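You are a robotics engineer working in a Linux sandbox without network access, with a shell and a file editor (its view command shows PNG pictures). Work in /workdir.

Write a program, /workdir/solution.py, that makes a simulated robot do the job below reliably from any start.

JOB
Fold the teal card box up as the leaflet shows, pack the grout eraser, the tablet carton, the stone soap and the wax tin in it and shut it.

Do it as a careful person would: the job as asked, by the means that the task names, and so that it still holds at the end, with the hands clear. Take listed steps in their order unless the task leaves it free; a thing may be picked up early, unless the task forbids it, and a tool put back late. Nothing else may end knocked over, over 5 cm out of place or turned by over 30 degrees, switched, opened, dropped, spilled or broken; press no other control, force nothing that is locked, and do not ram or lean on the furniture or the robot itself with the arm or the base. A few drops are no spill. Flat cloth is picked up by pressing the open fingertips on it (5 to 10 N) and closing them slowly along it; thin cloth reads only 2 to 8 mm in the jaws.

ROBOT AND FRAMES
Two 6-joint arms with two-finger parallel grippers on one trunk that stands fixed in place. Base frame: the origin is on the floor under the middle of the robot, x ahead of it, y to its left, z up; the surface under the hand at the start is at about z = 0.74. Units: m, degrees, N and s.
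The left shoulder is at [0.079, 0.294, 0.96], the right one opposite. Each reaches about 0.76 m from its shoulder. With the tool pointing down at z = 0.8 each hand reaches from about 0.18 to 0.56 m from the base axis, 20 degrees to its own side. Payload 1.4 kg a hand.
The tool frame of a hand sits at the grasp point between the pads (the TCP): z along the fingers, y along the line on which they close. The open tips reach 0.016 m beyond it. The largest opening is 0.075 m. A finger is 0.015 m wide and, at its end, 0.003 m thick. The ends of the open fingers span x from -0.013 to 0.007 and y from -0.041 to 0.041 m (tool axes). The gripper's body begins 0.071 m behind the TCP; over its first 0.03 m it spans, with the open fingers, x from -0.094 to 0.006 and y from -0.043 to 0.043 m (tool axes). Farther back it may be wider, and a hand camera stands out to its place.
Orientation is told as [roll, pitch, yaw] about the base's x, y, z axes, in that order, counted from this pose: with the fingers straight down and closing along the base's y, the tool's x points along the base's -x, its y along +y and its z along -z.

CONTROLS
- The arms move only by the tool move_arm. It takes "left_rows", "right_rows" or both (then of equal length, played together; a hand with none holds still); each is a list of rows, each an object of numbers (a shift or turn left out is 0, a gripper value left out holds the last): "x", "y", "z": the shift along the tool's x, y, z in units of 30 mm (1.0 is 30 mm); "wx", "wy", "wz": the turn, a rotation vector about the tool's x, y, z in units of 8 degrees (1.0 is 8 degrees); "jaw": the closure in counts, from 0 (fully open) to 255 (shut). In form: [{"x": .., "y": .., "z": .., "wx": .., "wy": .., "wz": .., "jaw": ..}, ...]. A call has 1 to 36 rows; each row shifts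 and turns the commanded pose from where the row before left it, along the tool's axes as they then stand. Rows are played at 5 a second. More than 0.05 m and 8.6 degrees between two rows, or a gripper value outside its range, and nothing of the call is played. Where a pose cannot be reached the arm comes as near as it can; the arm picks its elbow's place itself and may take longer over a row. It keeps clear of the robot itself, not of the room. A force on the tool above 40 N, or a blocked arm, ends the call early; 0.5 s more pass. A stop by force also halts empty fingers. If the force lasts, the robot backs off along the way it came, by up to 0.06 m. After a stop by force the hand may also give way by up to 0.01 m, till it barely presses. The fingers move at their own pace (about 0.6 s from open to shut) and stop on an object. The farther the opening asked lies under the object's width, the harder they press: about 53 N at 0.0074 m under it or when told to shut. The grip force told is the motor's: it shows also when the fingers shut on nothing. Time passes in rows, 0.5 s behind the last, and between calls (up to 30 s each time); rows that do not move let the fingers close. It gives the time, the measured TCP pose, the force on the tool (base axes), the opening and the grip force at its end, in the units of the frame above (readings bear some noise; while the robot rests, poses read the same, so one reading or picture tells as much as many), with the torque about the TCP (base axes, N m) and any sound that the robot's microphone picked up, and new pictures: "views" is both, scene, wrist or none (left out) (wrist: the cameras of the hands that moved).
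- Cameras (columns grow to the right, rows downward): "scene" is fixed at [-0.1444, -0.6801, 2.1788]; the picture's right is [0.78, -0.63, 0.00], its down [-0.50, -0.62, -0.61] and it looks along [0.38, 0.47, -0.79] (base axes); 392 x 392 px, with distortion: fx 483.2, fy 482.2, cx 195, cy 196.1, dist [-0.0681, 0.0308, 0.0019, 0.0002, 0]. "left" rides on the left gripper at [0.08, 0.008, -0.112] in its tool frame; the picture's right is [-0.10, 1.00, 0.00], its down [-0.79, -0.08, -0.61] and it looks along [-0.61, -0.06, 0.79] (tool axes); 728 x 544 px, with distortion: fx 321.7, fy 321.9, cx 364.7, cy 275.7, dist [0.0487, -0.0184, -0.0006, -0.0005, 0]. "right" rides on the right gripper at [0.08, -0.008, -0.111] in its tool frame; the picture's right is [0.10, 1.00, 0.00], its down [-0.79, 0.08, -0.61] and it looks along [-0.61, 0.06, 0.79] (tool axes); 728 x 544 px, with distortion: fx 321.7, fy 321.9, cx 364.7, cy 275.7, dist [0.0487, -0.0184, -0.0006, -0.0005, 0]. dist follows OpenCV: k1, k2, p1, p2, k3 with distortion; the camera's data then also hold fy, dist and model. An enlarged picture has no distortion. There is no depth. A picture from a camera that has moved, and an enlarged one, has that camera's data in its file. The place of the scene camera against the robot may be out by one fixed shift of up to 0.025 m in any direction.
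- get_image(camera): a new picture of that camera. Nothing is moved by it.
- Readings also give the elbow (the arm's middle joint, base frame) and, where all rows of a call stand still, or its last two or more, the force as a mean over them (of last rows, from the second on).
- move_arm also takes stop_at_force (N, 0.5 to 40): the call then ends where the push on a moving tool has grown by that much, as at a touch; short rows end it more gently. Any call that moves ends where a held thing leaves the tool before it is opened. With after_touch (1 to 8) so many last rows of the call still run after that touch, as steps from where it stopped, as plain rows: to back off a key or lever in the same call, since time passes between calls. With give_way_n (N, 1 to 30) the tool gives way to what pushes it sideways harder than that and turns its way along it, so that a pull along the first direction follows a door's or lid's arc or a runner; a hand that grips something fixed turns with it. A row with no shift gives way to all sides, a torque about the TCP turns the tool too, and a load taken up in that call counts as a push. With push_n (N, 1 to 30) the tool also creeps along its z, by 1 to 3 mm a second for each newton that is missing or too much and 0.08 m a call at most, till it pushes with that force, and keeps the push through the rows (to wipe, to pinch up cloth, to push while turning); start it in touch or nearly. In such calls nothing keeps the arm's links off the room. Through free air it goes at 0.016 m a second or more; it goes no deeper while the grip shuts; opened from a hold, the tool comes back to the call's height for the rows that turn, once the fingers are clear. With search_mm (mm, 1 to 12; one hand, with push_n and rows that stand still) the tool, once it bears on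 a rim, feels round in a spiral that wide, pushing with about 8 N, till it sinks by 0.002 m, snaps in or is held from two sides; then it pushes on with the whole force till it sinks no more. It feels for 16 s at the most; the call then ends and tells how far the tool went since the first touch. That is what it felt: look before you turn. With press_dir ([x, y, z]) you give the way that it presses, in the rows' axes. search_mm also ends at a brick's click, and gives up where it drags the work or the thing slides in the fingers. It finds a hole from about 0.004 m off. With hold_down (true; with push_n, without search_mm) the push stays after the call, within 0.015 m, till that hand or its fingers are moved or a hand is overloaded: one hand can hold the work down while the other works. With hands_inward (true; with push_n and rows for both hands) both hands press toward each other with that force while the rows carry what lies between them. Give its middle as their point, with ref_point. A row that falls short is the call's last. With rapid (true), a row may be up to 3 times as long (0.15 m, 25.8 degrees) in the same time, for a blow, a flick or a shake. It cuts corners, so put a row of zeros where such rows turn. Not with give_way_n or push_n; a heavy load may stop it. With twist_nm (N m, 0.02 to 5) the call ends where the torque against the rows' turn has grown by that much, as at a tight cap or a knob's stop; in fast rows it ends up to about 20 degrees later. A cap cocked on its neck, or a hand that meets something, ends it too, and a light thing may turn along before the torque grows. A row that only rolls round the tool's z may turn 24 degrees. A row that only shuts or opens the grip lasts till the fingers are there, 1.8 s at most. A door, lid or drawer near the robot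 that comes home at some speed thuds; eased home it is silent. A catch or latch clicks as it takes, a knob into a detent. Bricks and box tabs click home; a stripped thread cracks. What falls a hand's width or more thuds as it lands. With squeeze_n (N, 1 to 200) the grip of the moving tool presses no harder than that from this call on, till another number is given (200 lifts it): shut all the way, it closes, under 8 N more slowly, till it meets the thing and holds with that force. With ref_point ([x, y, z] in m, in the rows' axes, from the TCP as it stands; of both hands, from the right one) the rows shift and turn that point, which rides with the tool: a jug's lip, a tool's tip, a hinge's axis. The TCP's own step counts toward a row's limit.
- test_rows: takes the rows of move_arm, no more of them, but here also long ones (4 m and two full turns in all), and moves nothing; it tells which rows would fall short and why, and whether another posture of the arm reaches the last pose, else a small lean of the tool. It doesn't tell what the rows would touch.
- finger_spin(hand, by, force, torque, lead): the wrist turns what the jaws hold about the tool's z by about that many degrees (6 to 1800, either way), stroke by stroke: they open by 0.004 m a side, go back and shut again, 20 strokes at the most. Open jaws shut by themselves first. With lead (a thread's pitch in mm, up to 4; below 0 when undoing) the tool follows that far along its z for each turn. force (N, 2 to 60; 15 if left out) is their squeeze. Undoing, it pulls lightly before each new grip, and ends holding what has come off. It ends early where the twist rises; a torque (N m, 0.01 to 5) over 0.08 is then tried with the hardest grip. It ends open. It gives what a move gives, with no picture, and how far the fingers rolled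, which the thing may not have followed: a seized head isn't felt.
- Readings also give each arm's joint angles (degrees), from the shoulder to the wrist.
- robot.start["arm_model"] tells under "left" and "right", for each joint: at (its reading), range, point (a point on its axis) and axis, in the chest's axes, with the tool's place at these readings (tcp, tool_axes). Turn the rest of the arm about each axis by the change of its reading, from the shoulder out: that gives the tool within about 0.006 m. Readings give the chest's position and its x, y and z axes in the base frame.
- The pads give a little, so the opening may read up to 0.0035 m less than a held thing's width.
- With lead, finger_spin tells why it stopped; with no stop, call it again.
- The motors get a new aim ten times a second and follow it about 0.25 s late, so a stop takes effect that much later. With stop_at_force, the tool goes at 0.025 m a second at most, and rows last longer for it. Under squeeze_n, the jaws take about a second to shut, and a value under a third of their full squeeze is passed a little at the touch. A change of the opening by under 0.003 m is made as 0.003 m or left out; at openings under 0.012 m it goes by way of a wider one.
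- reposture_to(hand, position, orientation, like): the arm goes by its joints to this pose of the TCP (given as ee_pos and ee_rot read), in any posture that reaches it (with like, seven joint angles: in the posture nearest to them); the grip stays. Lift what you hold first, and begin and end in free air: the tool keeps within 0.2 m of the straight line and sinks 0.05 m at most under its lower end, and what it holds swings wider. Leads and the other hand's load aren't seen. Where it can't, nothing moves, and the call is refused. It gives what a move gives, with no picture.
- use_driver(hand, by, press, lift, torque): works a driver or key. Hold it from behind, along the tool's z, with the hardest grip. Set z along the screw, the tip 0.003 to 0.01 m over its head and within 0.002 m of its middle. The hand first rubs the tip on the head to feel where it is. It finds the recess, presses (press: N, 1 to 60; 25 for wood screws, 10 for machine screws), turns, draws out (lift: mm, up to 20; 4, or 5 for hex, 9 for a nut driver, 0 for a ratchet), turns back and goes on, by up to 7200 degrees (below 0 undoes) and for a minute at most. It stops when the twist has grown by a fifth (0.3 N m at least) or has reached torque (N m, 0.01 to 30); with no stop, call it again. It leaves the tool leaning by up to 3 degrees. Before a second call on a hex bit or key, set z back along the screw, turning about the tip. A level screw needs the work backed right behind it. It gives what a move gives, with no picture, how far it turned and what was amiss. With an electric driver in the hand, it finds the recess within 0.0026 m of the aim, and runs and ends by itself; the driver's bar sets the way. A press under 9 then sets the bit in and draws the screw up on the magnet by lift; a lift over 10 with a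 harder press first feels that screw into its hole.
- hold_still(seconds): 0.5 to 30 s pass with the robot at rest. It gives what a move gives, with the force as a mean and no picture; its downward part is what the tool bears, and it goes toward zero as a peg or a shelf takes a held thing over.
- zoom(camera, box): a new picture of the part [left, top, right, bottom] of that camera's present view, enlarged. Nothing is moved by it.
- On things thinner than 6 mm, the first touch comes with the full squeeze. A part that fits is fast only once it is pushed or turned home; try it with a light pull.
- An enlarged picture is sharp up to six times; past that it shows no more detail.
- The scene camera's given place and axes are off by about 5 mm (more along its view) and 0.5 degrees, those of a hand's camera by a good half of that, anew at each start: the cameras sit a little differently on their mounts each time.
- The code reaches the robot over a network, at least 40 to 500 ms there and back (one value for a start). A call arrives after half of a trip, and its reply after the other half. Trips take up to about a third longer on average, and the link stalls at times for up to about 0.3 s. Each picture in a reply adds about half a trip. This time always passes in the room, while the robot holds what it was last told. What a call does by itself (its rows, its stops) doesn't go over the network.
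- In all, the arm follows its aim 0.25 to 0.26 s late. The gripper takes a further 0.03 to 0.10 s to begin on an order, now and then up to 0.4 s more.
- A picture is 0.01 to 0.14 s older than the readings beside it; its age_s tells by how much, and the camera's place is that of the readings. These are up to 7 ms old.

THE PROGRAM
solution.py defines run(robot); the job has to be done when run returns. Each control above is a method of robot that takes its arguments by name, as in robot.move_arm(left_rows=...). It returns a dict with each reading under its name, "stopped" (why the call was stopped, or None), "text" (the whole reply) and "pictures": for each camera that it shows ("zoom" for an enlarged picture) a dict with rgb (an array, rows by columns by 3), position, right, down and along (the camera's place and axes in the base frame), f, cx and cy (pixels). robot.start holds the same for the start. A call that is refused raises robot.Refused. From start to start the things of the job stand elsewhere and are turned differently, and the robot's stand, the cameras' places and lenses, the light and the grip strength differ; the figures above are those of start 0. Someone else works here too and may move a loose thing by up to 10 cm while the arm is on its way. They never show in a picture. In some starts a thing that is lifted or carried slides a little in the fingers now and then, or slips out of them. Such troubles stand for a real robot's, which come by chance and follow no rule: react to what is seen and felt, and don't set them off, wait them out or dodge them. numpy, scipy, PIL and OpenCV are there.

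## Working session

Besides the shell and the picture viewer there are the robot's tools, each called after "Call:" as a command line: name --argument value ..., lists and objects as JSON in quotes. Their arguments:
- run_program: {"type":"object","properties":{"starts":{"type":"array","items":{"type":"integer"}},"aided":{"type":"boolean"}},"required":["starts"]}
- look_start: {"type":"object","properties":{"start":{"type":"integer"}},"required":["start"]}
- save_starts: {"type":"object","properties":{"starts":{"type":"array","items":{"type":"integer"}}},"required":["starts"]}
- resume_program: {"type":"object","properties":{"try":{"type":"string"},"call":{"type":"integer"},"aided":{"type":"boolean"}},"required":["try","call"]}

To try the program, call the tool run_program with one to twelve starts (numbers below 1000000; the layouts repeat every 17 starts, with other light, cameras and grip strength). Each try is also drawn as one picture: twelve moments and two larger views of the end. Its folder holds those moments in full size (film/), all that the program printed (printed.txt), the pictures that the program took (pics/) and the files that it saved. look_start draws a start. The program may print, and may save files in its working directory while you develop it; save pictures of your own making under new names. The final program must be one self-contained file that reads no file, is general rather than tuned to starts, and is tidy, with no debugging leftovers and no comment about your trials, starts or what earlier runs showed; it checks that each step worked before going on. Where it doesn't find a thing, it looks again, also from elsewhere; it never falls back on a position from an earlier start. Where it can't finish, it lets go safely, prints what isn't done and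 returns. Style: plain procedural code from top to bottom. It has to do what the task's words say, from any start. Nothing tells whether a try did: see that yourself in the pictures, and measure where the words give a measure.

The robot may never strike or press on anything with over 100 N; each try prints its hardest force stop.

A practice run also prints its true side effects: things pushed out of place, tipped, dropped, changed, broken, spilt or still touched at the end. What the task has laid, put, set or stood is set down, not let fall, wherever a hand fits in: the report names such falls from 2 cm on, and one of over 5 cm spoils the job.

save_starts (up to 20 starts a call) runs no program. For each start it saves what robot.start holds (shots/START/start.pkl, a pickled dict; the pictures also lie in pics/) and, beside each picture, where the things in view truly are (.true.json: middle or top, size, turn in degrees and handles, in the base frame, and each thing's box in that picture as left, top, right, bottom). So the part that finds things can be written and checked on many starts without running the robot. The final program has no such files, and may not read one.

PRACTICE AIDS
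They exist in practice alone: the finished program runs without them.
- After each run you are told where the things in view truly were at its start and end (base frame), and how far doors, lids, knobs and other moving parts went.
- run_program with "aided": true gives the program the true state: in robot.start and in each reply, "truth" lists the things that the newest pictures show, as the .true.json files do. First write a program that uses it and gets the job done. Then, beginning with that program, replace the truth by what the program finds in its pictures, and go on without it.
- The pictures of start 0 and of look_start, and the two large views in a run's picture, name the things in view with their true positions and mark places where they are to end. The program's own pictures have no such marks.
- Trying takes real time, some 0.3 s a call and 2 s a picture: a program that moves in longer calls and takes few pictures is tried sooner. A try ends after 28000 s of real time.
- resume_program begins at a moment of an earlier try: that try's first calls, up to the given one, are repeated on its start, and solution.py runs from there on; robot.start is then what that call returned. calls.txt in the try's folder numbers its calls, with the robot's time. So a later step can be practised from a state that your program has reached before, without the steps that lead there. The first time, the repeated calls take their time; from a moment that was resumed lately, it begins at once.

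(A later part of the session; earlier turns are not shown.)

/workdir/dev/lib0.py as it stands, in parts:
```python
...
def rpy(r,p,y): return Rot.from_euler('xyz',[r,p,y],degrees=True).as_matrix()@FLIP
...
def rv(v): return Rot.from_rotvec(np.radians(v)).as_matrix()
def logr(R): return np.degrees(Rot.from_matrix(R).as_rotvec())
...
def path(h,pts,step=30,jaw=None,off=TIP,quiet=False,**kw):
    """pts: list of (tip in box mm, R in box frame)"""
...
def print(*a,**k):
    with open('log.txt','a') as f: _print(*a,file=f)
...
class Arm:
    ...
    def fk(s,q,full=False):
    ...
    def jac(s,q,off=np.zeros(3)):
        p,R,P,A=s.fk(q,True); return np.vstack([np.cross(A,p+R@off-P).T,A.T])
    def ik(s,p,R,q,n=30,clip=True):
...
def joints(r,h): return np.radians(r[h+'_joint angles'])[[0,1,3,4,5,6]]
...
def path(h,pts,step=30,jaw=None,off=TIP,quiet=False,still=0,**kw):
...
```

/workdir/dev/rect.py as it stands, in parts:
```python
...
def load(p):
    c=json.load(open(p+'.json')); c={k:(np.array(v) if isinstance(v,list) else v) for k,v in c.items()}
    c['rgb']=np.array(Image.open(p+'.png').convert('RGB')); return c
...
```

```bash
cd /workdir; cat dev/e13.py; cat dev/rect.py; cat dev/m.py; ls runs/016_start6 runs/016_start6/pics | head -60; cat shots/6/pics/*scene*.true.json | head -150
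```

```text
def run(robot):
    init(Wrap(robot)); boxframe(); arms(robot.start); rng=np.random.default_rng(1); out=[]
    for h,o,sg in [('left','right',1),('right','left',-1)]:
        q,_=S.arm[o].ik(np.array([0.25,-sg*0.45,1.0]),rpy(0,0,-sg*30),joints(S.r,o)); goq(o,q)
        a=S.arm[h]; k=0
        while k<14:
            R=rv([*rng.uniform(-45,45,2),0])@rpy(0,0,rng.uniform(-120,120))
            tgt=W([rng.uniform(-60,60),rng.uniform(-100,150),0]); al=R@[-0.61,0,0.79]
            if al[2]>-0.55: continue
            cam=tgt-al*rng.uniform(0.2,0.4); p=cam-R@[0.08,0,-0.112]
            q0=joints(S.r,h); q,e=a.ik(p,R,q0,60)
            if e>1e-4 or (q<a.lim[:,0]+0.1).any() or (q>a.lim[:,1]-0.1).any(): continue
            ok=True
            for s in np.linspace(0,1,12)[1:]:
                pp,RR=a.fk(q0+(q-q0)*s); H=pp+HULL@RR.T
                ok&=H[:,2].min()>0.79 and H[:,0].max()<0.58 and H[:,0].min()>0.17
            if not ok: continue
            goq(h,q,jaw=[0,255][k%2],views='wrist'); k+=1
            out.append((h,{k:v for k,v in S.r.items() if k!='text'},S.cmd[h]))
    pickle.dump((robot.start,out),open('cal.pkl','wb')); ckpt('end')
import json, numpy as np, cv2
from PIL import Image
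def load(p):
    c=json.load(open(p+'.json')); c={k:(np.array(v) if isinstance(v,list) else v) for k,v in c.items()}
    c['rgb']=np.array(Image.open(p+'.png').convert('RGB')); return c
def proj(c,P):
    d=P-c['position']; z=d@c['along']; x=d@c['right']/z; y=d@c['down']/z
    if 'dist' in c:
        k1,k2,p1,p2,k3=c['dist']; r=x*x+y*y; s=1+k1*r+k2*r*r
        x,y=x*s+2*p1*x*y+p2*(r+2*x*x),y*s+p1*(r+2*y*y)+2*p2*x*y
    return np.stack([c['f']*x+c['cx'],c.get('fy',c['f'])*y+c['cy']],-1)
if __name__=='__main__':
    yaw=np.radians(-11); C=np.array([0.403,0.191,0.743])
    S=3
    u,v=np.meshgrid(np.arange(-160*S,160*S)/S/1000,np.arange(300*S,-190*S,-1)/S/1000)
    P=C+u[...,None]*[np.cos(yaw),np.sin(yaw),0]+v[...,None]*[-np.sin(yaw),np.cos(yaw),0]
    out=None
    for n in ['006','007','008']:
        c=load(f'runs/003_start7/pics/{n}_zoom'); q=proj(c,P).astype(np.float32)
        im=cv2.remap(c['rgb'],q[...,0],q[...,1],cv2.INTER_CUBIC)
        ok=(q>2).all(-1)&(q<389).all(-1)
        out=im if out is None else np.where(ok[...,None],im,out)
    out=np.clip(out*1.6,0,255).astype(np.uint8)
    for x in range(-160,160,20): cv2.line(out,((x+160)*S,0),((x+160)*S,out.shape[0]),(255,255,0),1) if x%100==0 else None
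    for y in range(-180,300,20): cv2.line(out,(0,(300-y)*S),(out.shape[1],(300-y)*S),(255,255,0),1) if y%100==0 else None
    Image.fromarray(out).save('dev/o.png')
import sys, numpy as np
from PIL import Image
# usage: m.py out cols scale files...
out,cols,sc=sys.argv[1],int(sys.argv[2]),float(sys.argv[3])
ims=[Image.open(f).convert('RGB') for f in sys.argv[4:]]
ims=[i.resize((int(i.width*sc),int(i.height*sc)),Image.LANCZOS) for i in ims]
w=max(i.width for i in ims);h=max(i.height for i in ims)
rows=(len(ims)+cols-1)//cols
M=Image.new('RGB',(w*cols,h*rows))
for k,i in enumerate(ims): M.paste(i,((k%cols)*w,(k//cols)*h))
M.save(out)
runs/016_start6:
cal.pkl
calls.txt
ck_end.pkl
film
film.png
log.txt
pics
printed.txt
solution.py

runs/016_start6/pics:
000_left.json
000_left.png
000_right.json
000_right.png
000_scene.json
000_scene.png
002_left.json
002_left.png
003_left.json
003_left.png
005_left.json
005_left.png
006_left.json
006_left.png
007_left.json
007_left.png
009_left.json
009_left.png
010_left.json
010_left.png
011_left.json
011_left.png
013_left.json
013_left.png
014_left.json
014_left.png
016_left.json
016_left.png
017_left.json
017_left.png
019_left.json
019_left.png
020_left.json
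020_left.png
023_right.json
023_right.png
024_right.json
024_right.png
025_right.json
025_right.png
027_right.json
027_right.png
028_right.json
028_right.png
029_right.json
029_right.png
031_right.json
031_right.png
{"time_s": 0.0, "things": [{"name": "teal card box", "centre": [0.367, -0.004, 0.741], "size": [0.173, 0.133, 0.003], "yaw": -111.0, "tilt": 0, "foot_top_z": [0.74, 0.743], "box": [170, 226, 258, 298]}, {"name": "grout eraser", "centre": [0.466, -0.254, 0.753], "size": [0.058, 0.03, 0.019], "yaw": -9.0, "tilt": 0, "foot_top_z": [0.744, 0.763], "box": [210, 168, 225, 183]}, {"name": "teal card box inside", "top": [0.369, -0.005, 0.743], "size": [0.146, 0.096], "yaw": -111.0}, {"name": "tablet carton", "centre": [0.553, -0.34, 0.753], "size": [0.066, 0.042, 0.019], "yaw": -9.0, "tilt": 0, "foot_top_z": [0.744, 0.763], "box": [195, 142, 219, 161]}, {"name": "stone soap", "centre": [0.565, -0.269, 0.753], "size": [0.062, 0.038, 0.018], "yaw": -9.0, "tilt": 0, "foot_top_z": [0.744, 0.762], "box": [182, 155, 205, 173]}, {"name": "wax tin", "centre": [0.455, -0.325, 0.753], "size": [0.044, 0.044, 0.019], "yaw": -99.0, "tilt": 0, "foot_top_z": [0.744, 0.763], "box": [226, 157, 236, 171]}, {"name": "teal card box wall top", "centre": [0.26, 0.038, 0.741], "moves": "turns", "axis": [0.37, 0.93, 0.0], "pivot": [0.264, 0.037, 0.741], "now": -0.0, "shut_open": [90.0, 0.0], "box": [222, 268, 272, 314]}, {"name": "teal card box front wall", "centre": [0.284, 0.028, 0.741], "moves": "turns", "axis": [0.37, 0.93, 0.0], "pivot": [0.305, 0.02, 0.741], "now": -0.0, "shut_open": [90.0, 0.0], "box": [207, 255, 272, 313]}, {"name": "teal card box inner wall", "centre": [0.237, 0.047, 0.741], "handles": [[0.223, 0.052, 0.741]], "moves": "turns", "axis": [0.37, 0.93, 0.0], "pivot": [0.257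, 0.039, 0.741], "now": 0.0, "shut_open": [90.0, 0.0], "box": [224, 269, 286, 327]}, {"name": "teal card box right front ear", "centre": [0.242, -0.072, 0.741], "handles": [[0.223, -0.06, 0.741]], "moves": "turns", "axis": [0.37, 0.93, 0.0], "pivot": [0.268, -0.083, 0.741], "now": -0.0, "shut_open": [90.0, 0.0], "box": [257, 245, 283, 269]}, {"name": "teal card box left front ear", "centre": [0.322, 0.131, 0.741], "handles": [[0.298, 0.13, 0.741]], "moves": "turns", "axis": [0.37, 0.93, 0.0], "pivot": [0.349, 0.121, 0.741], "now": -0.0, "shut_open": [90.0, 0.0], "box": [192, 297, 223, 325]}, {"name": "teal card box right side", "centre": [0.328, -0.106, 0.741], "moves": "turns", "axis": [-0.93, 0.37, 0.0], "pivot": [0.336, -0.085, 0.741], "now": 0.0, "shut_open": [90.0, 0.0], "box": [230, 215, 269, 254]}, {"name": "teal card box left side", "centre": [0.407, 0.097, 0.741], "moves": "turns", "axis": [0.93, -0.37, 0.0], "pivot": [0.399, 0.076, 0.741], "now": 0.0, "shut_open": [90.0, 0.0], "box": [157, 260, 206, 309]}, {"name": "teal card box back wall", "centre": [0.451, -0.037, 0.741], "moves": "turns", "axis": [-0.37, -0.93, 0.0], "pivot": [0.429, -0.029, 0.741], "now": -0.0, "shut_open": [90.0, 0.0], "box": [160, 217, 215, 259]}, {"name": "grey goods tray", "centre": [0.51, -0.297, 0.746], "size": [0.17, 0.22, 0.012], "yaw": -99.0, "tilt": 0, "foot_top_z": [0.74, 0.752], "box": [170, 138, 236, 192]}, {"name": "teal card box right back ear", "centre": [0.41, -0.138, 0.741], "handles": [[0.429, -0.141, 0.741]], "moves": "turns", "axis": [-0.37, -0.93, 0.0], "pivot": [0.386, -0.129, 0.741], "now": 0.0, "shut_open": [90.0, 0.0], "box": [212, 206, 233, 218]}]}
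```

```bash
cd /workdir; python3 dev/m.py dev/o.png 3 0.6 runs/016_start6/pics/00[2356]_left.png runs/016_start6/pics/02[34578]_right.png; ls start0/pics pics | head -30
```

```text
pics:

start0/pics:
000_left.json
000_left.png
000_right.json
000_right.png
000_scene.json
000_scene.png
```

View /workdir/dev/o.png

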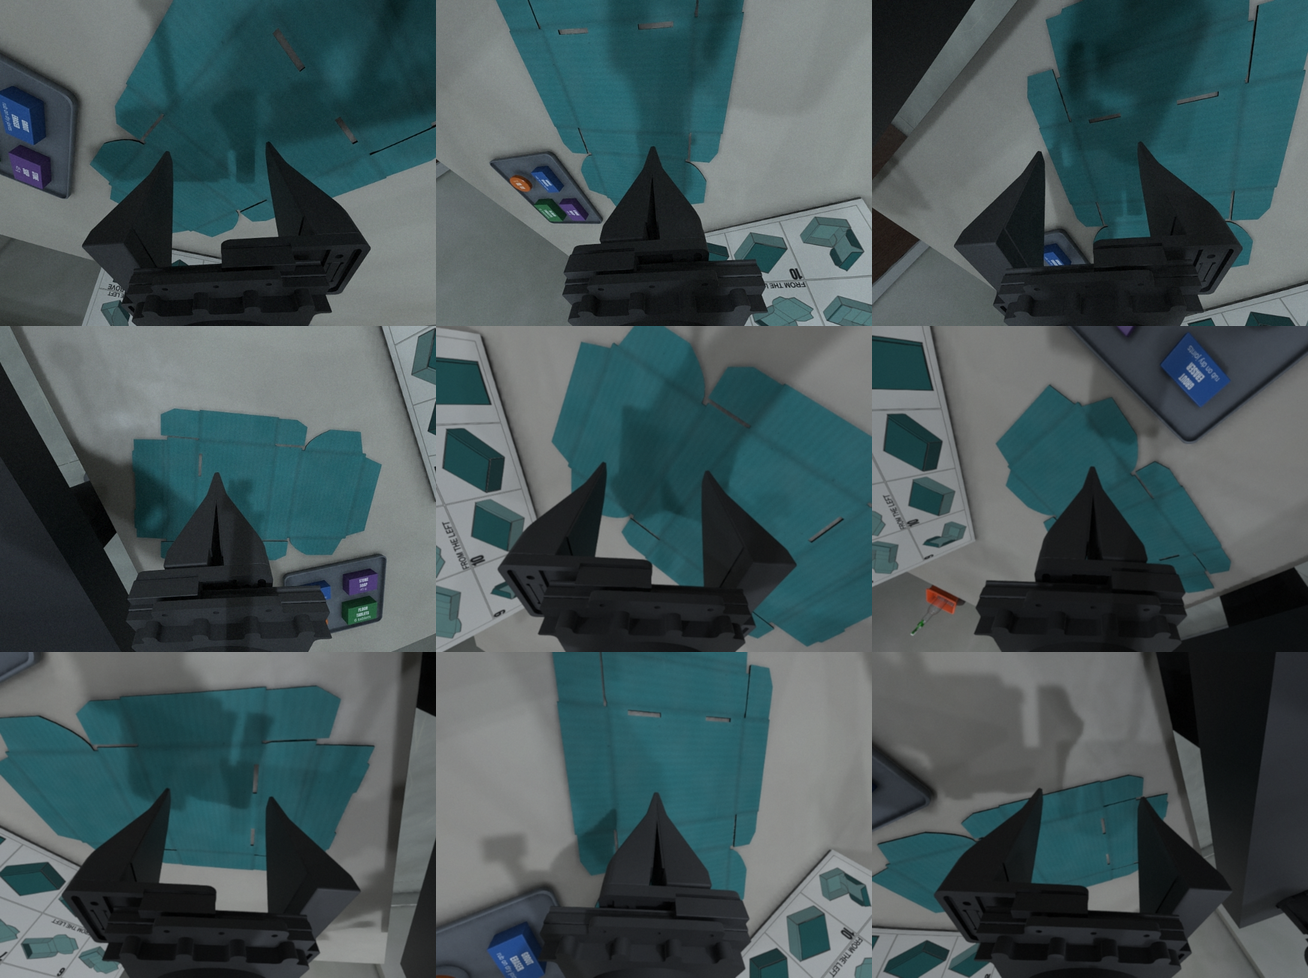

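```bash
cd /workdir; python3 - <<'E'
from PIL import Image
a=Image.open('runs/016_start6/pics/025_right.png').convert('RGB'); b=Image.open('runs/016_start6/pics/027_right.png').convert('RGB')
import numpy as np
M=Image.new('RGB',(1400,900))
M.paste(b.crop((0,60,350,285)).resize((700,450),Image.LANCZOS),(0,0))
M.paste(b.crop((350,60,700,285)).resize((700,450),Image.LANCZOS),(700,0))
c=Image.open('runs/016_start6/pics/028_right.png').convert('RGB')
M.paste(c.crop((200,0,600,257)).resize((700,450),Image.LANCZOS),(0,450))
M.paste(c.crop((280,200,455,312)).resize((700,450),Image.LANCZOS),(700,450))
Image.fromarray(np.clip(np.array(M)*1.7,0,255).astype('uint8')).save('dev/o.png')
E
cat runs/016_start6/pics/028_right.json; cat runs/016_start6/log.txt | head -8
```

```text
{"position": [0.2417, -0.2443, 0.9394], "right": [-0.8754, 0.4403, 0.1997], "down": [0.4396, 0.5531, 0.7077], "along": [0.2011, 0.7073, -0.6777], "f": 321.7, "cx": 364.7, "cy": 275.7, "fy": 321.9, "dist": [0.0487, -0.0184, -0.0006, -0.0005, 0], "model": "radial", "age_s": 0.078}right 2 t 1.3 qerr [-0.1 -0.4  0.9 -0.5  0.1  0. ]
left 3 t 3.2 qerr [ 0.2 -0.7  0.6  0.6  0.3 -0.6]
left 4 t 5.2 qerr [ 0.1  0.8  0.4 -0.1  0.7  0.2]
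left 2 t 6.7 qerr [ 0.1 -0.9  0.9 -0.8 -0.4 -0.2]
left 5 t 9.0 qerr [-0.1  1.2 -0.9 -0.3 -0.4  0.4]
left 7 t 11.6 qerr [ 0.3 -0.3 -0.3  1.1  0.4 -0.4]
left 5 t 13.8 qerr [ 0.2 -0.4 -0.8  0.8  0.7 -0.5]
left 3 t 15.6 qerr [-0.1  1.1 -1.1  0.8 -0.2  0.5]
```

View /workdir/dev/o.png

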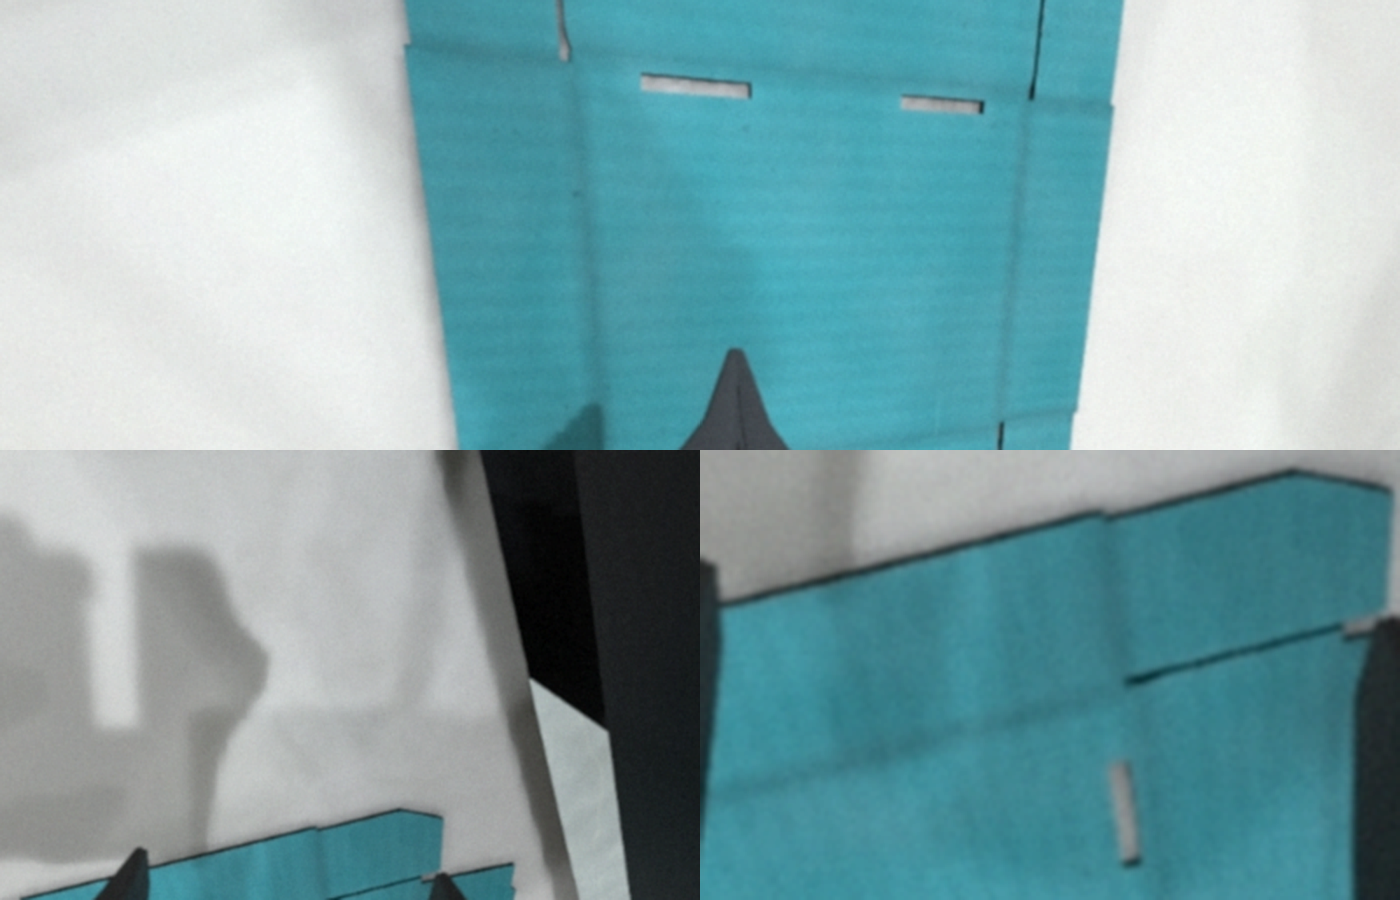

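```bash
cd /workdir; cat > dev/fit0.py <<'E'
import numpy as np, cv2, pickle, sys
sys.path.insert(0,'/workdir/dev')
from lib0 import rpy,rv,logr,proj,Arm,joints,Rot
from scipy.ndimage import map_coordinates
from scipy.optimize import least_squares
half=np.array([(0,-161.7),(29,-161.7),(30,-164.7),(64,-164.7),(65,-161.7),(81,-161.7),(83,-118.4),(83.5,-111.6),(87.5,-111.6),(87.5,-66.5),(89,-63.5),(89,-122),(120,-122),(130,-101.5),(130,-63.5),(131.5,-63.5),(131.5,63.5),(130,63.5),(130,95),(120,115.7),(89,115.7),(89,63.5),(86.5,66.5),(86.5,112),(82.5,112),(82.5,118),(100,126),(113,142),(119,159),(119,213),(82,228),(82,235),(77,235),(65.5,271),(0,271)])
OUT=np.vstack([half,(half*[-1,1])[::-1][1:-1]])
SL=[np.array([(29,-62),(29,-58),(66,-58),(66,-62)])]; SL.append((SL[0]*[-1,1])[::-1])
def samples(step=3,polys=None):
    P=[];N=[]
    for poly in polys or [OUT]+SL:
        for a,b in zip(poly,np.roll(poly,-1,0)):
            L=np.linalg.norm(b-a)
            if L<7: continue
            t=(b-a)/L
            for s in np.arange(2.5,L-2,step):
                p=a+t*s
                if 86<abs(p[0])<90 and (-113<p[1]<-60 or 60<p[1]<113): continue
                P.append([*p,2.8]);N.append([t[1],-t[0],0])
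    return np.array(P)/1000,np.array(N)
def chroma(rgb):
    f=rgb.astype(np.float32); return (f[...,1]+f[...,2])/2-f[...,0], f.mean(-1)
def pr(c,Rc,pc,P):
    d=(P-pc)@Rc; x=d[:,0]/d[:,2]; y=d[:,1]/d[:,2]
    k1,k2,p1,p2,_=c['dist']; r=x*x+y*y; s=1+k1*r+k2*r*r
    x,y=x*s+2*p1*x*y+p2*(r+2*x*x),y*s+p1*(r+2*y*y)+2*p2*x*y
    return np.stack([c['f']*x+c['cx'],c['fy']*y+c['cy']],-1),(d[:,2]>0.02)&(r<2.5)
def fit(c,Rc,pc,P,N,ranges=(40,30,20,12,6,4,3,3)):
    C,I=chroma(c['rgb']); C=cv2.GaussianBlur(C,(0,0),0.8); I=cv2.GaussianBlur(I,(0,0),0.8)
    T=C/(I+8)
    dark=((T<0.3)&(I<50)).astype(np.uint8); dark=cv2.morphologyEx(dark,cv2.MORPH_OPEN,np.ones((5,5))); dark=cv2.dilate(dark,np.ones((7,7)))
    for w in ranges:
        q,ok=pr(c,Rc,pc,P); q2,_=pr(c,Rc,pc,P+N*1e-4); q3,_=pr(c,Rc,pc,P+np.cross(N,[0,0,1])*1e-4)
        t=q3-q; t/=np.linalg.norm(t,axis=1)[:,None]; n=np.c_[t[:,1],-t[:,0]]; n*=np.sign(((q2-q)*n).sum(1))[:,None]
        ok&=(q>3).all(1)&(q<[724,540]).all(1)
        s=np.arange(-w-2,w+2.1,0.5); X=q[:,None]+n[:,None]*s[None,:,None]
        V=map_coordinates(C if w<10 else np.clip(T,0.15,0.5)*150,[X[...,1],X[...,0]],order=1,mode='nearest'); D=map_coordinates(dark,[X[...,1],X[...,0]],order=0,mode='constant',cval=1)
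        G=(V[:,:-4]-V[:,4:])*(1-D[:,2:-2]); s=s[2:-2]; G1=G*np.exp(-0.5*(s/w/1.2)**2); k=G1[:,1:-1].argmax(1)+1; i=np.arange(len(k))
        g0,g1,g2=G[i,k-1],G[i,k],G[i,k+1]; ok&=(g1>8)&(g0>0)&(g2>0)&(g1>=g0)&(g1>=g2); d=s[k]+0.25*(g0-g2)/np.minimum(g0-2*g1+g2,-1e-6)
        Q=(q+n*d[:,None])[ok]; PP=P[ok]; nn=n[ok]
        def res(x): return ((pr(c,Rc@Rot.from_rotvec(x[:3]).as_matrix(),pc+x[3:],PP)[0]-Q)*nn).sum(1)
        r=least_squares(lambda x:np.r_[res(x),x[:3]/0.05*w/4,x[3:]/0.01*w/4],np.zeros(6),loss='cauchy',f_scale=max(w/8,0.4))
        Rc=Rc@Rot.from_rotvec(r.x[:3]).as_matrix(); pc=pc+r.x[3:]
    e=res(r.x); J=r.jac[:-6]
    return Rc,pc,dict(n=ok.sum(),inl=(abs(e)<1).sum(),med=np.median(abs(e)),H=J.T@J,P=PP,Q=Q,n2=nn,e=e)
if __name__=='__main__':
    P,N=samples(); R_=[]
    for st in (2,6,8):
        start,out=pickle.load(open(f'/workdir/runs/016_start{st}/cal.pkl','rb'))
        b=[t for t in start['truth'] if t['name']=='teal card box'][0]; B=rv([0,0,b['yaw']]); C0=np.array(b['centre'][:2]+[0.74])
        for k,(h,r,cmd) in enumerate(out):
            c=r['pictures'][h]; R0=B.T@np.array([c['right'],c['down'],c['along']]).T; R0=Rot.from_matrix(R0).as_matrix(); p0=B.T@(c['position']-C0)
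            Rc,pc,inf=fit(c,R0,p0,P,N)
            print(st,k,h,inf['n'],inf['inl'],round(inf['med'],2),np.round(B@(pc-p0)*1000,1),np.round(B@logr(Rc@R0.T),1))
            R_.append(dict(st=st,k=k,h=h,Rc=Rc,pc=pc,inf=inf,B=B,C=C0))
    pickle.dump(R_,open('/workdir/dev/fits.pkl','wb'))
E
python3 dev/fit0.py
```

```text
2 0 left 239 226 0.16 [ 5.6  2.8 -9.3] [0.3 1.6 1.1]
2 1 left 293 281 0.18 [ 4.3  2.4 -1.9] [0.5 2.1 0.8]
2 2 left 211 190 0.17 [ 3.9  5.6 -4.3] [0.9 2.1 1. ]
2 3 left 221 201 0.14 [ 4.9  2.8 -2.3] [-0.   1.8  1.1]
2 4 left 190 175 0.21 [ 5.6  4.6 -3.5] [1.1 1.5 1.2]
2 5 left 291 279 0.13 [10.9  4.9 -5.4] [0.3 1.5 1. ]
2 6 left 167 148 0.12 [ 4.6  1.5 -3.2] [1.1 1.8 0.8]
2 7 left 231 204 0.17 [ 4.9  2.5 -2.9] [0.8 1.8 1. ]
2 8 left 187 181 0.21 [ 3.7 -0.6 -6.3] [0.7 2.9 0.4]
2 9 left 287 268 0.14 [ 4.4  5.5 -6.7] [0.4 2.4 0.8]
2 10 left 218 198 0.2 [ 5.1  1.3 -3.6] [0.4 1.6 1.1]
2 11 left 323 317 0.13 [ 8.2 -1.7 -8.4] [-1.6  1.8  0.6]
2 12 left 208 196 0.17 [ 6.2  2.6 -9.1] [0.3 1.7 1.1]
2 13 left 322 317 0.14 [13.4  2.6 -7. ] [1.1 1.2 0.4]
2 14 right 237 214 0.16 [ 1.7  6.5 -6.5] [-2.  -0.5 -2.8]
2 15 right 356 338 0.15 [-6.1  1.2 -3.2] [-1.  -1.4 -2.5]
2 16 right 156 149 0.11 [-3.6  8.8 -6.1] [-2.9 -0.2 -2. ]
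2 17 right 307 300 0.12 [-5.8  1.4 -0.8] [-2.  -0.9 -2.4]
2 18 right 298 297 0.12 [-5.8  4.2 -0.2] [-2.3 -0.  -2.3]
2 19 right 261 246 0.16 [-7.7  1.6 -0.4] [-2.  -0.9 -2.4]
2 20 right 181 173 0.14 [-6.2  7.9 -2.6] [-3.2 -0.  -1.8]
2 21 right 296 290 0.12 [-6.   4.3  0.8] [-2.7  0.2 -1.7]
2 22 right 102 92 0.11 [ 1.7  2.5 -7.2] [-1.3 -0.7 -2.9]
2 23 right 175 173 0.15 [-7.6  4.3  0.1] [-2.9 -0.9 -1.6]
2 24 right 333 325 0.14 [-7.1  3.7 -2.5] [-1.2 -0.7 -2.3]
2 25 right 294 286 0.13 [-4.4  3.9 -2.3] [-2.2 -0.6 -2.5]
2 26 right 339 333 0.11 [-6.4 -1.6 -0.6] [-0.9 -1.  -2.5]
2 27 right 321 313 0.1 [-4.9  0.9 -2.9] [-0.6 -1.2 -2.4]
6 0 left 215 200 0.14 [-14.8  -2.4  -3.5] [-0.8 -2.4 -2.5]
6 1 left 243 221 0.14 [-10.5   2.5  -5.7] [-0.5 -3.  -2.3]
6 2 left 234 215 0.19 [-9.7  2.1 -7.5] [-2.1 -2.4 -2.5]
6 3 left 310 298 0.14 [-3.6 -2.7 -1.8] [-1.1 -1.1 -1.8]
6 4 left 168 162 0.11 [-12.6   2.8  -5.9] [-1.5 -2.5 -2.6]
6 5 left 217 200 0.16 [-19.3  -5.5   0.9] [-0.7 -3.9 -2. ]
6 6 left 272 255 0.14 [-15.7  -5.6   0.3] [-0.7 -2.5 -2.2]
6 7 left 257 236 0.13 [-7.1  2.4 -9.2] [-1.8 -3.6 -2.3]
6 8 left 335 329 0.13 [-2.2 -0.7  3.1] [-0.4 -3.1 -1.9]
6 9 left 193 179 0.13 [-14.7  -4.   -1.4] [-0.4 -3.  -2. ]
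6 10 left 317 296 0.13 [-6.1 -2.1 -0.2] [-0.1 -0.9 -1.4]
6 11 left 239 222 0.13 [-6.5 -0.8 -2.1] [-0.5 -1.2 -2.1]
6 12 left 302 291 0.14 [-18.3  -5.4   1.4] [-1.2 -3.4 -2.3]
6 13 left 293 283 0.12 [-14.4  -3.8  -2.1] [-1.2 -2.2 -2.2]
6 14 right 233 217 0.15 [ 1.9 -4.2 -2.1] [-1.   0.9 -1.4]
6 15 right 284 276 0.11 [ 1.9 -4.3 -3.3] [-0.4  2.  -2. ]
6 16 right 298 291 0.12 [ 2.1 -6.9  0.7] [-1.8  1.3 -1.8]
6 17 right 212 200 0.15 [7.2 0.1 2.3] [-1.7  2.4 -1.4]
6 18 right 265 253 0.14 [ 1.8 -5.2  3.7] [-1.8  2.  -1.9]
6 19 right 335 331 0.12 [ 2.1 -0.5  4.6] [-1.1  2.6 -1.4]
6 20 right 242 234 0.14 [ 0.8 -5.7  3. ] [-2.1  1.7 -2. ]
6 21 right 216 209 0.17 [ 5.7 -0.7  5.7] [-2.4  2.6 -1. ]
6 22 right 250 248 0.12 [3.1 0.3 5.9] [-1.2  2.5 -1.4]
6 23 right 211 200 0.09 [ 3.5 -6.  -0.9] [-1.1  0.5 -1.5]
6 24 right 268 260 0.15 [ 1.3 -2.7 -0.5] [-1.1  0.9 -1.8]
6 25 right 171 156 0.11 [ 8.4 -2.7 -4.7] [-2.4  2.4 -1.8]
6 26 right 220 218 0.14 [ 3.3 -2.2  5.4] [-2.8  1.8 -1.3]
6 27 right 287 275 0.12 [ 4.8 -3.4 -1.9] [-1.9 -0.4 -1.7]
8 0 left 202 194 0.18 [  0.4  -5.8 -12. ] [ 2.   0.6 -2.6]
8 1 left 321 312 0.12 [-3.4  9.7 -8. ] [ 2.7  1.6 -3.9]
8 2 left 257 247 0.18 [-4.8  2.2 -6.5] [ 1.   1.3 -3.7]
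8 3 left 308 299 0.15 [-3.3 10.  -8.4] [ 2.8  2.  -3.7]
8 4 left 199 184 0.16 [12.8 -5.9 -6.3] [ 0.3  2.5 -3.8]
8 5 left 307 288 0.18 [ 1.   6.6 -5.1] [ 0.6  0.5 -4. ]
8 6 left 187 175 0.1 [12.2 -0.3 -3.3] [-0.6  2.  -3.9]
8 7 left 318 306 0.14 [ 5.  11.9 -2.4] [ 1.5  1.2 -3.9]
8 8 left 257 243 0.16 [-1.5  8.4 -4.3] [ 1.4  1.6 -4. ]
8 9 left 230 218 0.13 [ 9.7  7.8 -1.6] [ 0.3  1.5 -3.7]
8 10 left 163 158 0.14 [10.2  4.2  0.2] [ 1.4  2.6 -3.2]
8 11 left 227 218 0.17 [10.3  9.6  1.2] [ 2.2  1.9 -3.7]
8 12 left 210 196 0.25 [7.9 8.7 2.1] [ 0.3  2.7 -3.6]
8 13 left 250 237 0.14 [14.6 -1.7 -1. ] [ 2.5  2.3 -3.3]
8 14 right 287 280 0.15 [ 2.2  2.  -5. ] [0.4 0.4 2. ]
8 15 right 252 248 0.14 [ 5.5  0.5 -4.6] [-0.7  1.7  0.9]
8 16 right 342 339 0.12 [ 2.6  3.  -1.4] [-0.2 -0.3  2.4]
8 17 right 275 267 0.14 [ 4.3 -1.4 -4.2] [-0.6  1.3  1.3]
8 18 right 254 243 0.14 [ 2.8 -1.5 -3.6] [-0.2  0.3  2.1]
8 19 right 310 302 0.11 [ 4.3 -3.  -3.9] [ 0.8 -0.7  1.6]
8 20 right 318 292 0.1 [ 3.  -3.7 -4.7] [ 0.5 -0.8  2. ]
8 21 right 322 319 0.09 [-3.4 -3.2 -1.3] [ 1.1 -1.8  1.5]
8 22 right 273 268 0.11 [ 3.1 -1.5 -3.5] [ 0.9 -0.6  1.7]
8 23 right 267 259 0.09 [-1.7 -5.9 -3.7] [-0.5 -1.1  2.1]
8 24 right 354 352 0.12 [ 2.4 -1.3 -4.1] [ 1.3 -1.5  1.5]
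8 25 right 245 235 0.14 [-2.9 -4.8 -5.2] [-0.3 -0.6  2.2]
8 26 right 349 340 0.12 [-1.4 -3.1 -4.1] [-0.1 -0.3  2.2]
8 27 right 264 259 0.08 [ 2.8 -2.2 -5.9] [ 1.8 -1.5  1.1]
```

```bash
cd /workdir; cat > dev/cal1.py <<'E'
import numpy as np, pickle, sys
sys.path.insert(0,'/workdir/dev')
from lib0 import rpy,rv,logr,Arm,joints,Rot
from scipy.optimize import least_squares
np.set_printoptions(precision=2,suppress=True,linewidth=200)
F=pickle.load(open('dev/fits.pkl','rb'))
D={}
for st in (2,6,8):
    start,out=pickle.load(open(f'/workdir/runs/016_start{st}/cal.pkl','rb'))
    prev={h:joints(start,h) for h in('left','right')}
    for f in F:
        if f['st']!=st: continue
        h,r,cmd=out[f['k']]; a=Arm(start,h); c=r['pictures'][h]
        p=np.array(r[h+'_ee_pos']); R=rpy(*r[h+'_ee_rot']); q=joints(r,h)
        R0=Rot.from_matrix(np.array([c['right'],c['down'],c['along']]).T).as_matrix()
        p1,R1,P,A=a.fk(q,True); qc,_=a.ik(*cmd,q)
        M=[(0.9,(P[1]+P[2])/2,1),(1.2,(P[2]+P[3])/2,2),(0.4,P[4],3),(0.7,p1+R1@[-0.04,0,-0.13],5)]
        tau=np.array([sum(A[j]@np.cross(x-P[j],[0,0,-9.81*m]) for m,x,l in M if l>=j) for j in range(6)])
        D.setdefault((st,h),[]).append(dict(f=f,p=p,R=R,q=q,R0=R0,p0=c['position'],P=P,A=A,tau=tau,dq=q-prev[h],qe=qc-q,fkerr=(p1-p,logr(R1@R.T)),mount=(R.T@(c['position']-p),R.T@R0))); prev[h]=q
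def design(d,kind):
    # twist (w about camera, v at camera) in base
    J=np.vstack([d['A'].T,np.cross(d['A'],d['p0']-d['P']).T]); cols=[J]; pri=[np.radians(1.5)]*6
    cols.append(np.kron(np.eye(2),d['R0'])); pri+=[np.radians(0.3)]*3+[0.003]*3
    if 'g' in kind: cols.append((J*d['tau'])[:,1:]); pri+=[0.01]*5
    if 'b' in kind: cols.append(J*np.sign(d['dq'])); pri+=[np.radians(0.3)]*6
    if 's' in kind: cols.append(J*np.tanh(d['tau']/0.1)); pri+=[np.radians(0.3)]*6
    if 'q' in kind: cols.append(J*(d['q']-d['q'].mean()*0)); pri+=[0.01]*6
    if 'w' in kind:
        r=d['p0']-d['f']['C']; X=np.array([np.cross(e,r) for e in np.eye(3)]).T
        cols.append(np.block([[np.eye(3),np.zeros((3,3))],[X,np.eye(3)]])); pri+=[np.radians(0.5)]*3+[0.002]*3
    return np.hstack(cols),np.array(pri)
if __name__=='__main__':
  for key,L in D.items():
    print(key,'mount',L[0]['mount'][0]*1000,L[5]['mount'][0]*1000,'fk',np.mean([d['fkerr'][0] for d in L],0)*1000,np.std([d['fkerr'][0] for d in L],0)*1000)
    for kind in ['w','wg','wgb','wgs','wgq','wgbs']:
        Xs=[];ys=[];Ws=[]
        for d in L:
            f=d['f']; X,pri=design(d,kind); y=np.r_[np.radians(logr(f['B']@f['Rc']@d['R0'].T)),f['B']@f['pc']+f['C']-d['p0']]
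            Xs.append(X);ys.append(y)
        w=np.tile(np.r_[[1/0.003]*3,[1/0.0007]*3],len(L)); X=np.vstack(Xs); y=np.concatenate(ys)
        x=np.linalg.lstsq(np.vstack([X*w[:,None],np.diag(1/pri)]),np.r_[y*w,np.zeros(len(pri))],rcond=None)[0]
        e=(y-X@x).reshape(-1,6)
        print('  ',kind,'rot',np.degrees(e[:,:3].std(0)),'pos',e[:,3:].std(0)*1000, 'off',np.degrees(x[:6]),'g',x[12:17]*1000 if 'g' in kind else '', np.degrees(x[17:-6]))
E
python3 dev/cal1.py
```

```text
(2, 'left') mount [  80.12    7.85 -110.91] [  80.21    7.91 -110.97] fk [ 0.14 -0.25  0.02] [0.28 0.26 0.17]
   w rot [0.14 0.11 0.16] pos [0.45 0.89 0.6 ] off [-0.78  0.63 -0.14  1.83 -0.94  0.94] g  []
   wg rot [0.15 0.07 0.15] pos [0.42 0.78 0.5 ] off [-0.8   0.3  -0.27  2.05 -0.95  0.99] g [ 0.56 -0.18 13.1   0.69  0.53] []
   wgb rot [0.11 0.09 0.08] pos [0.4  0.75 0.41] off [-0.76  0.28 -0.29  2.09 -0.83  0.97] g [ 1.   -0.71 11.99 -4.61  0.23] [-0.11 -0.07  0.02 -0.01 -0.07 -0.03]
   wgs rot [0.13 0.07 0.14] pos [0.43 0.74 0.43] off [-0.79  0.22  0.12  2.14 -0.95  1.02] g [ 0.74 -2.19  3.73 -2.62  0.58] [0.   0.01 0.   0.22 0.09 0.09]
   wgq rot [0.13 0.07 0.13] pos [0.48 0.76 0.45] off [-0.64  0.51 -1.4   2.07 -1.02  1.01] g [0.45 0.73 9.92 1.   0.46] [-0.36  0.18  0.3   0.18  0.04  0.03]
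   wgbs rot [0.1  0.08 0.08] pos [0.39 0.71 0.38] off [-0.75  0.15  0.08  2.12 -0.8   1.  ] g [ 1.13 -2.29  2.57 -3.79  0.41] [-0.11 -0.08  0.01 -0.01 -0.07 -0.03 -0.    0.01  0.    0.2  -0.04  0.06]
(2, 'right') mount [  79.83   -7.64 -110.56] [  79.38   -8.23 -110.64] fk [ 0.17 -0.15  0.19] [0.25 0.2  0.24]
   w rot [0.15 0.14 0.12] pos [0.64 1.05 0.4 ] off [ 0.47 -0.23  0.26  0.33  2.38  2.45] g  []
   wg rot [0.16 0.09 0.11] pos [0.6  0.98 0.37] off [ 0.49 -0.46 -0.41  0.2   2.38  2.53] g [ 0.23  3.48  5.58 16.26  1.36] []
   wgb rot [0.12 0.09 0.07] pos [0.4  0.79 0.28] off [ 0.41  0.01 -0.75  0.27  2.12  2.46] g [ 0.07  3.7   3.98  8.16 -0.06] [-0.14 -0.06 -0.03 -0.03 -0.14 -0.02]
   wgs rot [0.15 0.07 0.11] pos [0.59 0.98 0.38] off [ 0.47 -0.47 -0.33  0.18  2.27  2.52] g [0.37 2.88 5.81 4.12 0.88] [-0.   -0.02 -0.01  0.13  0.26  0.14]
   wgq rot [0.15 0.06 0.07] pos [0.51 0.89 0.33] off [1.02 0.06 0.02 0.64 2.96 2.52] g [-0.64  2.61  2.22  5.31 -0.08] [-0.63  0.12 -0.24 -0.37 -0.39 -0.07]
   wgbs rot [0.12 0.07 0.07] pos [0.4  0.79 0.28] off [ 0.4   0.   -0.71  0.24  2.05  2.45] g [ 0.15  3.42  4.12  2.41 -0.15] [-0.14 -0.06 -0.02 -0.03 -0.11 -0.02  0.    0.   -0.03  0.09  0.16 -0.02]
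(6, 'left') mount [  79.83    7.85 -110.91] [  79.84    7.62 -111.03] fk [-0.07 -0.13  0.16] [0.18 0.2  0.21]
   w rot [0.16 0.11 0.2 ] pos [0.79 0.68 0.71] off [ 0.75 -0.04  0.51 -3.14  0.18 -2.6 ] g  []
   wg rot [0.12 0.1  0.18] pos [0.76 0.59 0.43] off [ 0.7  -0.79 -0.53 -2.96  0.19 -2.6 ] g [ 1.19  4.28 14.48 13.04  1.86] []
   wgb rot [0.09 0.09 0.09] pos [0.57 0.46 0.36] off [ 0.66 -0.63 -0.49 -2.72  0.14 -2.64] g [ 1.47  2.85 13.35  9.75  1.29] [-0.11 -0.01 -0.01 -0.06 -0.11 -0.09]
   wgs rot [0.11 0.09 0.17] pos [0.74 0.59 0.4 ] off [ 0.71 -0.73 -0.18 -2.9   0.17 -2.57] g [ 1.37  2.5  10.34  1.78  1.36] [-0.   -0.03 -0.01  0.17  0.23  0.21]
   wgq rot [0.12 0.08 0.14] pos [0.69 0.59 0.4 ] off [ 1.09 -0.49 -0.57 -2.3   0.92 -2.59] g [1.49 3.3  7.75 2.8  0.02] [-0.5  -0.09 -0.05 -0.32 -0.43 -0.07]
   wgbs rot [0.09 0.07 0.08] pos [0.56 0.45 0.33] off [ 0.67 -0.56 -0.17 -2.7   0.13 -2.6 ] g [1.58 1.32 9.52 1.04 0.96] [-0.11 -0.01  0.   -0.04 -0.09 -0.1   0.   -0.02 -0.01  0.16  0.2   0.15]
(6, 'right') mount [  80.46   -7.46 -110.93] [  80.25   -8.71 -111.29] fk [ 0.06 -0.3   0.1 ] [0.26 0.16 0.24]
   w rot [0.21 0.19 0.21] pos [0.4  0.76 0.47] off [-0.87  0.22  0.53  1.41  0.11  2.1 ] g  []
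   wg rot [0.18 0.11 0.18] pos [0.37 0.69 0.42] off [-0.86  0.15  0.68  1.47  0.08  2.19] g [ 0.23 -1.27 16.07 12.63  2.82] []
   wgb rot [0.17 0.09 0.15] pos [0.31 0.68 0.36] off [-0.84  0.22  0.69  1.59  0.09  2.16] g [ 0.45 -2.19 12.41  9.89  1.89] [-0.09 -0.05 -0.04 -0.08 -0.04 -0.08]
   wgs rot [0.16 0.11 0.17] pos [0.35 0.68 0.4 ] off [-0.88  0.15  0.72  1.58  0.04  2.2 ] g [ 0.32 -1.76 13.4   0.16  1.93] [0.   0.01 0.03 0.06 0.21 0.3 ]
   wgq rot [0.14 0.1  0.16] pos [0.39 0.66 0.33] off [-0.6   0.15 -0.47  2.43  0.46  2.12] g [ 0.73 -0.01  6.81  3.82  0.88] [-0.44  0.06  0.18 -0.44 -0.25 -0.09]
   wgbs rot [0.15 0.09 0.14] pos [0.3  0.67 0.36] off [-0.86  0.18  0.72  1.69  0.06  2.18] g [ 0.55 -2.56  9.58  0.14  1.34] [-0.08 -0.05 -0.04 -0.08 -0.03 -0.08  0.    0.01  0.03  0.06  0.17  0.21]
(8, 'left') mount [  79.29    8.12 -110.88] [  79.93    8.14 -110.56] fk [ 0.11 -0.06  0.02] [0.26 0.31 0.21]
   w rot [0.15 0.19 0.18] pos [0.98 1.   0.67] off [-0.15 -0.17  0.61  1.8   0.19 -3.5 ] g  []
   wg rot [0.14 0.14 0.16] pos [0.82 0.9  0.46] off [-0.2  -0.95  0.37  2.05  0.16 -3.63] g [ 1.49  0.42 19.14  5.47  1.79] []
   wgb rot [0.13 0.12 0.13] pos [0.83 0.79 0.49] off [-0.19 -0.75  0.    2.24  0.2  -3.64] g [ 1.43  1.02 12.31 -1.44  1.29] [-0.06  0.03  0.05 -0.14 -0.07 -0.08]
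   wgs rot [0.13 0.13 0.14] pos [0.8  0.92 0.43] off [-0.2  -0.84  0.65  2.05  0.21 -3.63] g [ 1.5  -1.18 12.37 -1.17  1.34] [ 0.   -0.03  0.03  0.17  0.16  0.21]
   wgq rot [0.14 0.13 0.14] pos [0.81 0.85 0.53] off [-0.12 -0.73 -0.85  2.72  0.43 -3.64] g [1.08 4.09 6.55 2.82 1.36] [-0.2   0.23  0.1  -0.49 -0.16 -0.03]
   wgbs rot [0.13 0.12 0.12] pos [0.82 0.8  0.48] off [-0.19 -0.69  0.07  2.22  0.22 -3.63] g [ 1.41  0.69 11.56 -2.37  1.08] [-0.06  0.03  0.05 -0.12 -0.06 -0.08  0.   -0.03  0.    0.04  0.04  0.17]
(8, 'right') mount [  80.22   -9.06 -110.5 ] [  79.83   -8.6  -110.76] fk [-0.09 -0.04 -0.11] [0.25 0.19 0.24]
   w rot [0.13 0.11 0.14] pos [1.03 0.53 0.5 ] off [-0.57  0.24  0.33 -0.94 -1.56 -2.16] g  []
   wg rot [0.09 0.1  0.13] pos [0.88 0.64 0.43] off [-0.56 -0.12 -0.44 -0.83 -1.51 -2.14] g [ 0.69  2.93  8.72 13.2   0.87] []
   wgb rot [0.09 0.1  0.11] pos [0.83 0.66 0.43] off [-0.54 -0.01 -0.53 -0.85 -1.5  -2.13] g [ 0.6   3.13  8.39 12.06  0.78] [-0.06  0.    0.    0.   -0.01 -0.02]
   wgs rot [0.06 0.09 0.12] pos [0.85 0.65 0.39] off [-0.56 -0.1  -0.13 -0.84 -1.56 -2.14] g [0.78 1.66 4.01 0.32 0.25] [ 0.   -0.   -0.01  0.18  0.24  0.04]
   wgq rot [0.09 0.09 0.12] pos [0.85 0.65 0.44] off [-0.58 -0.19 -0.96 -0.6  -0.98 -2.13] g [1.01 3.49 7.26 2.16 0.73] [ 0.02  0.07  0.15 -0.02 -0.36  0.02]
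   wgbs rot [0.07 0.08 0.11] pos [0.79 0.66 0.38] off [-0.55  0.01 -0.24 -0.85 -1.54 -2.14] g [0.68 1.92 3.41 0.5  0.18] [-0.05  0.01  0.02  0.   -0.   -0.02 -0.    0.   -0.01  0.18  0.22  0.03]
```

```bash
cd /workdir; cat > dev/cal2.py <<'E'
exec(open('dev/cal1.py').read().split("if __name__")[0])
import matplotlib; matplotlib.use('Agg'); import matplotlib.pyplot as plt
fig,ax=plt.subplots(2,6,figsize=(18,7))
for key,L in D.items():
    dq=np.degrees([d['dq'] for d in L]); qe=np.degrees([d['qe'] for d in L]); tau=np.array([d['tau'] for d in L])
    for j in range(6):
        ax[0,j].plot(dq[:,j],qe[:,j],'o',ms=4); ax[1,j].scatter(tau[:,j],qe[:,j],c=np.sign(dq[:,j]),s=12,cmap='bwr')
plt.tight_layout(); plt.savefig('dev/o.png',dpi=75)
E
python3 dev/cal2.py
```

```text
Traceback (most recent call last):
  File "/workdir/dev/cal2.py", line 2, in <module>
    import matplotlib; matplotlib.use('Agg'); import matplotlib.pyplot as plt
    ^^^^^^^^^^^^^^^^^
ModuleNotFoundError: No module named 'matplotlib'
```

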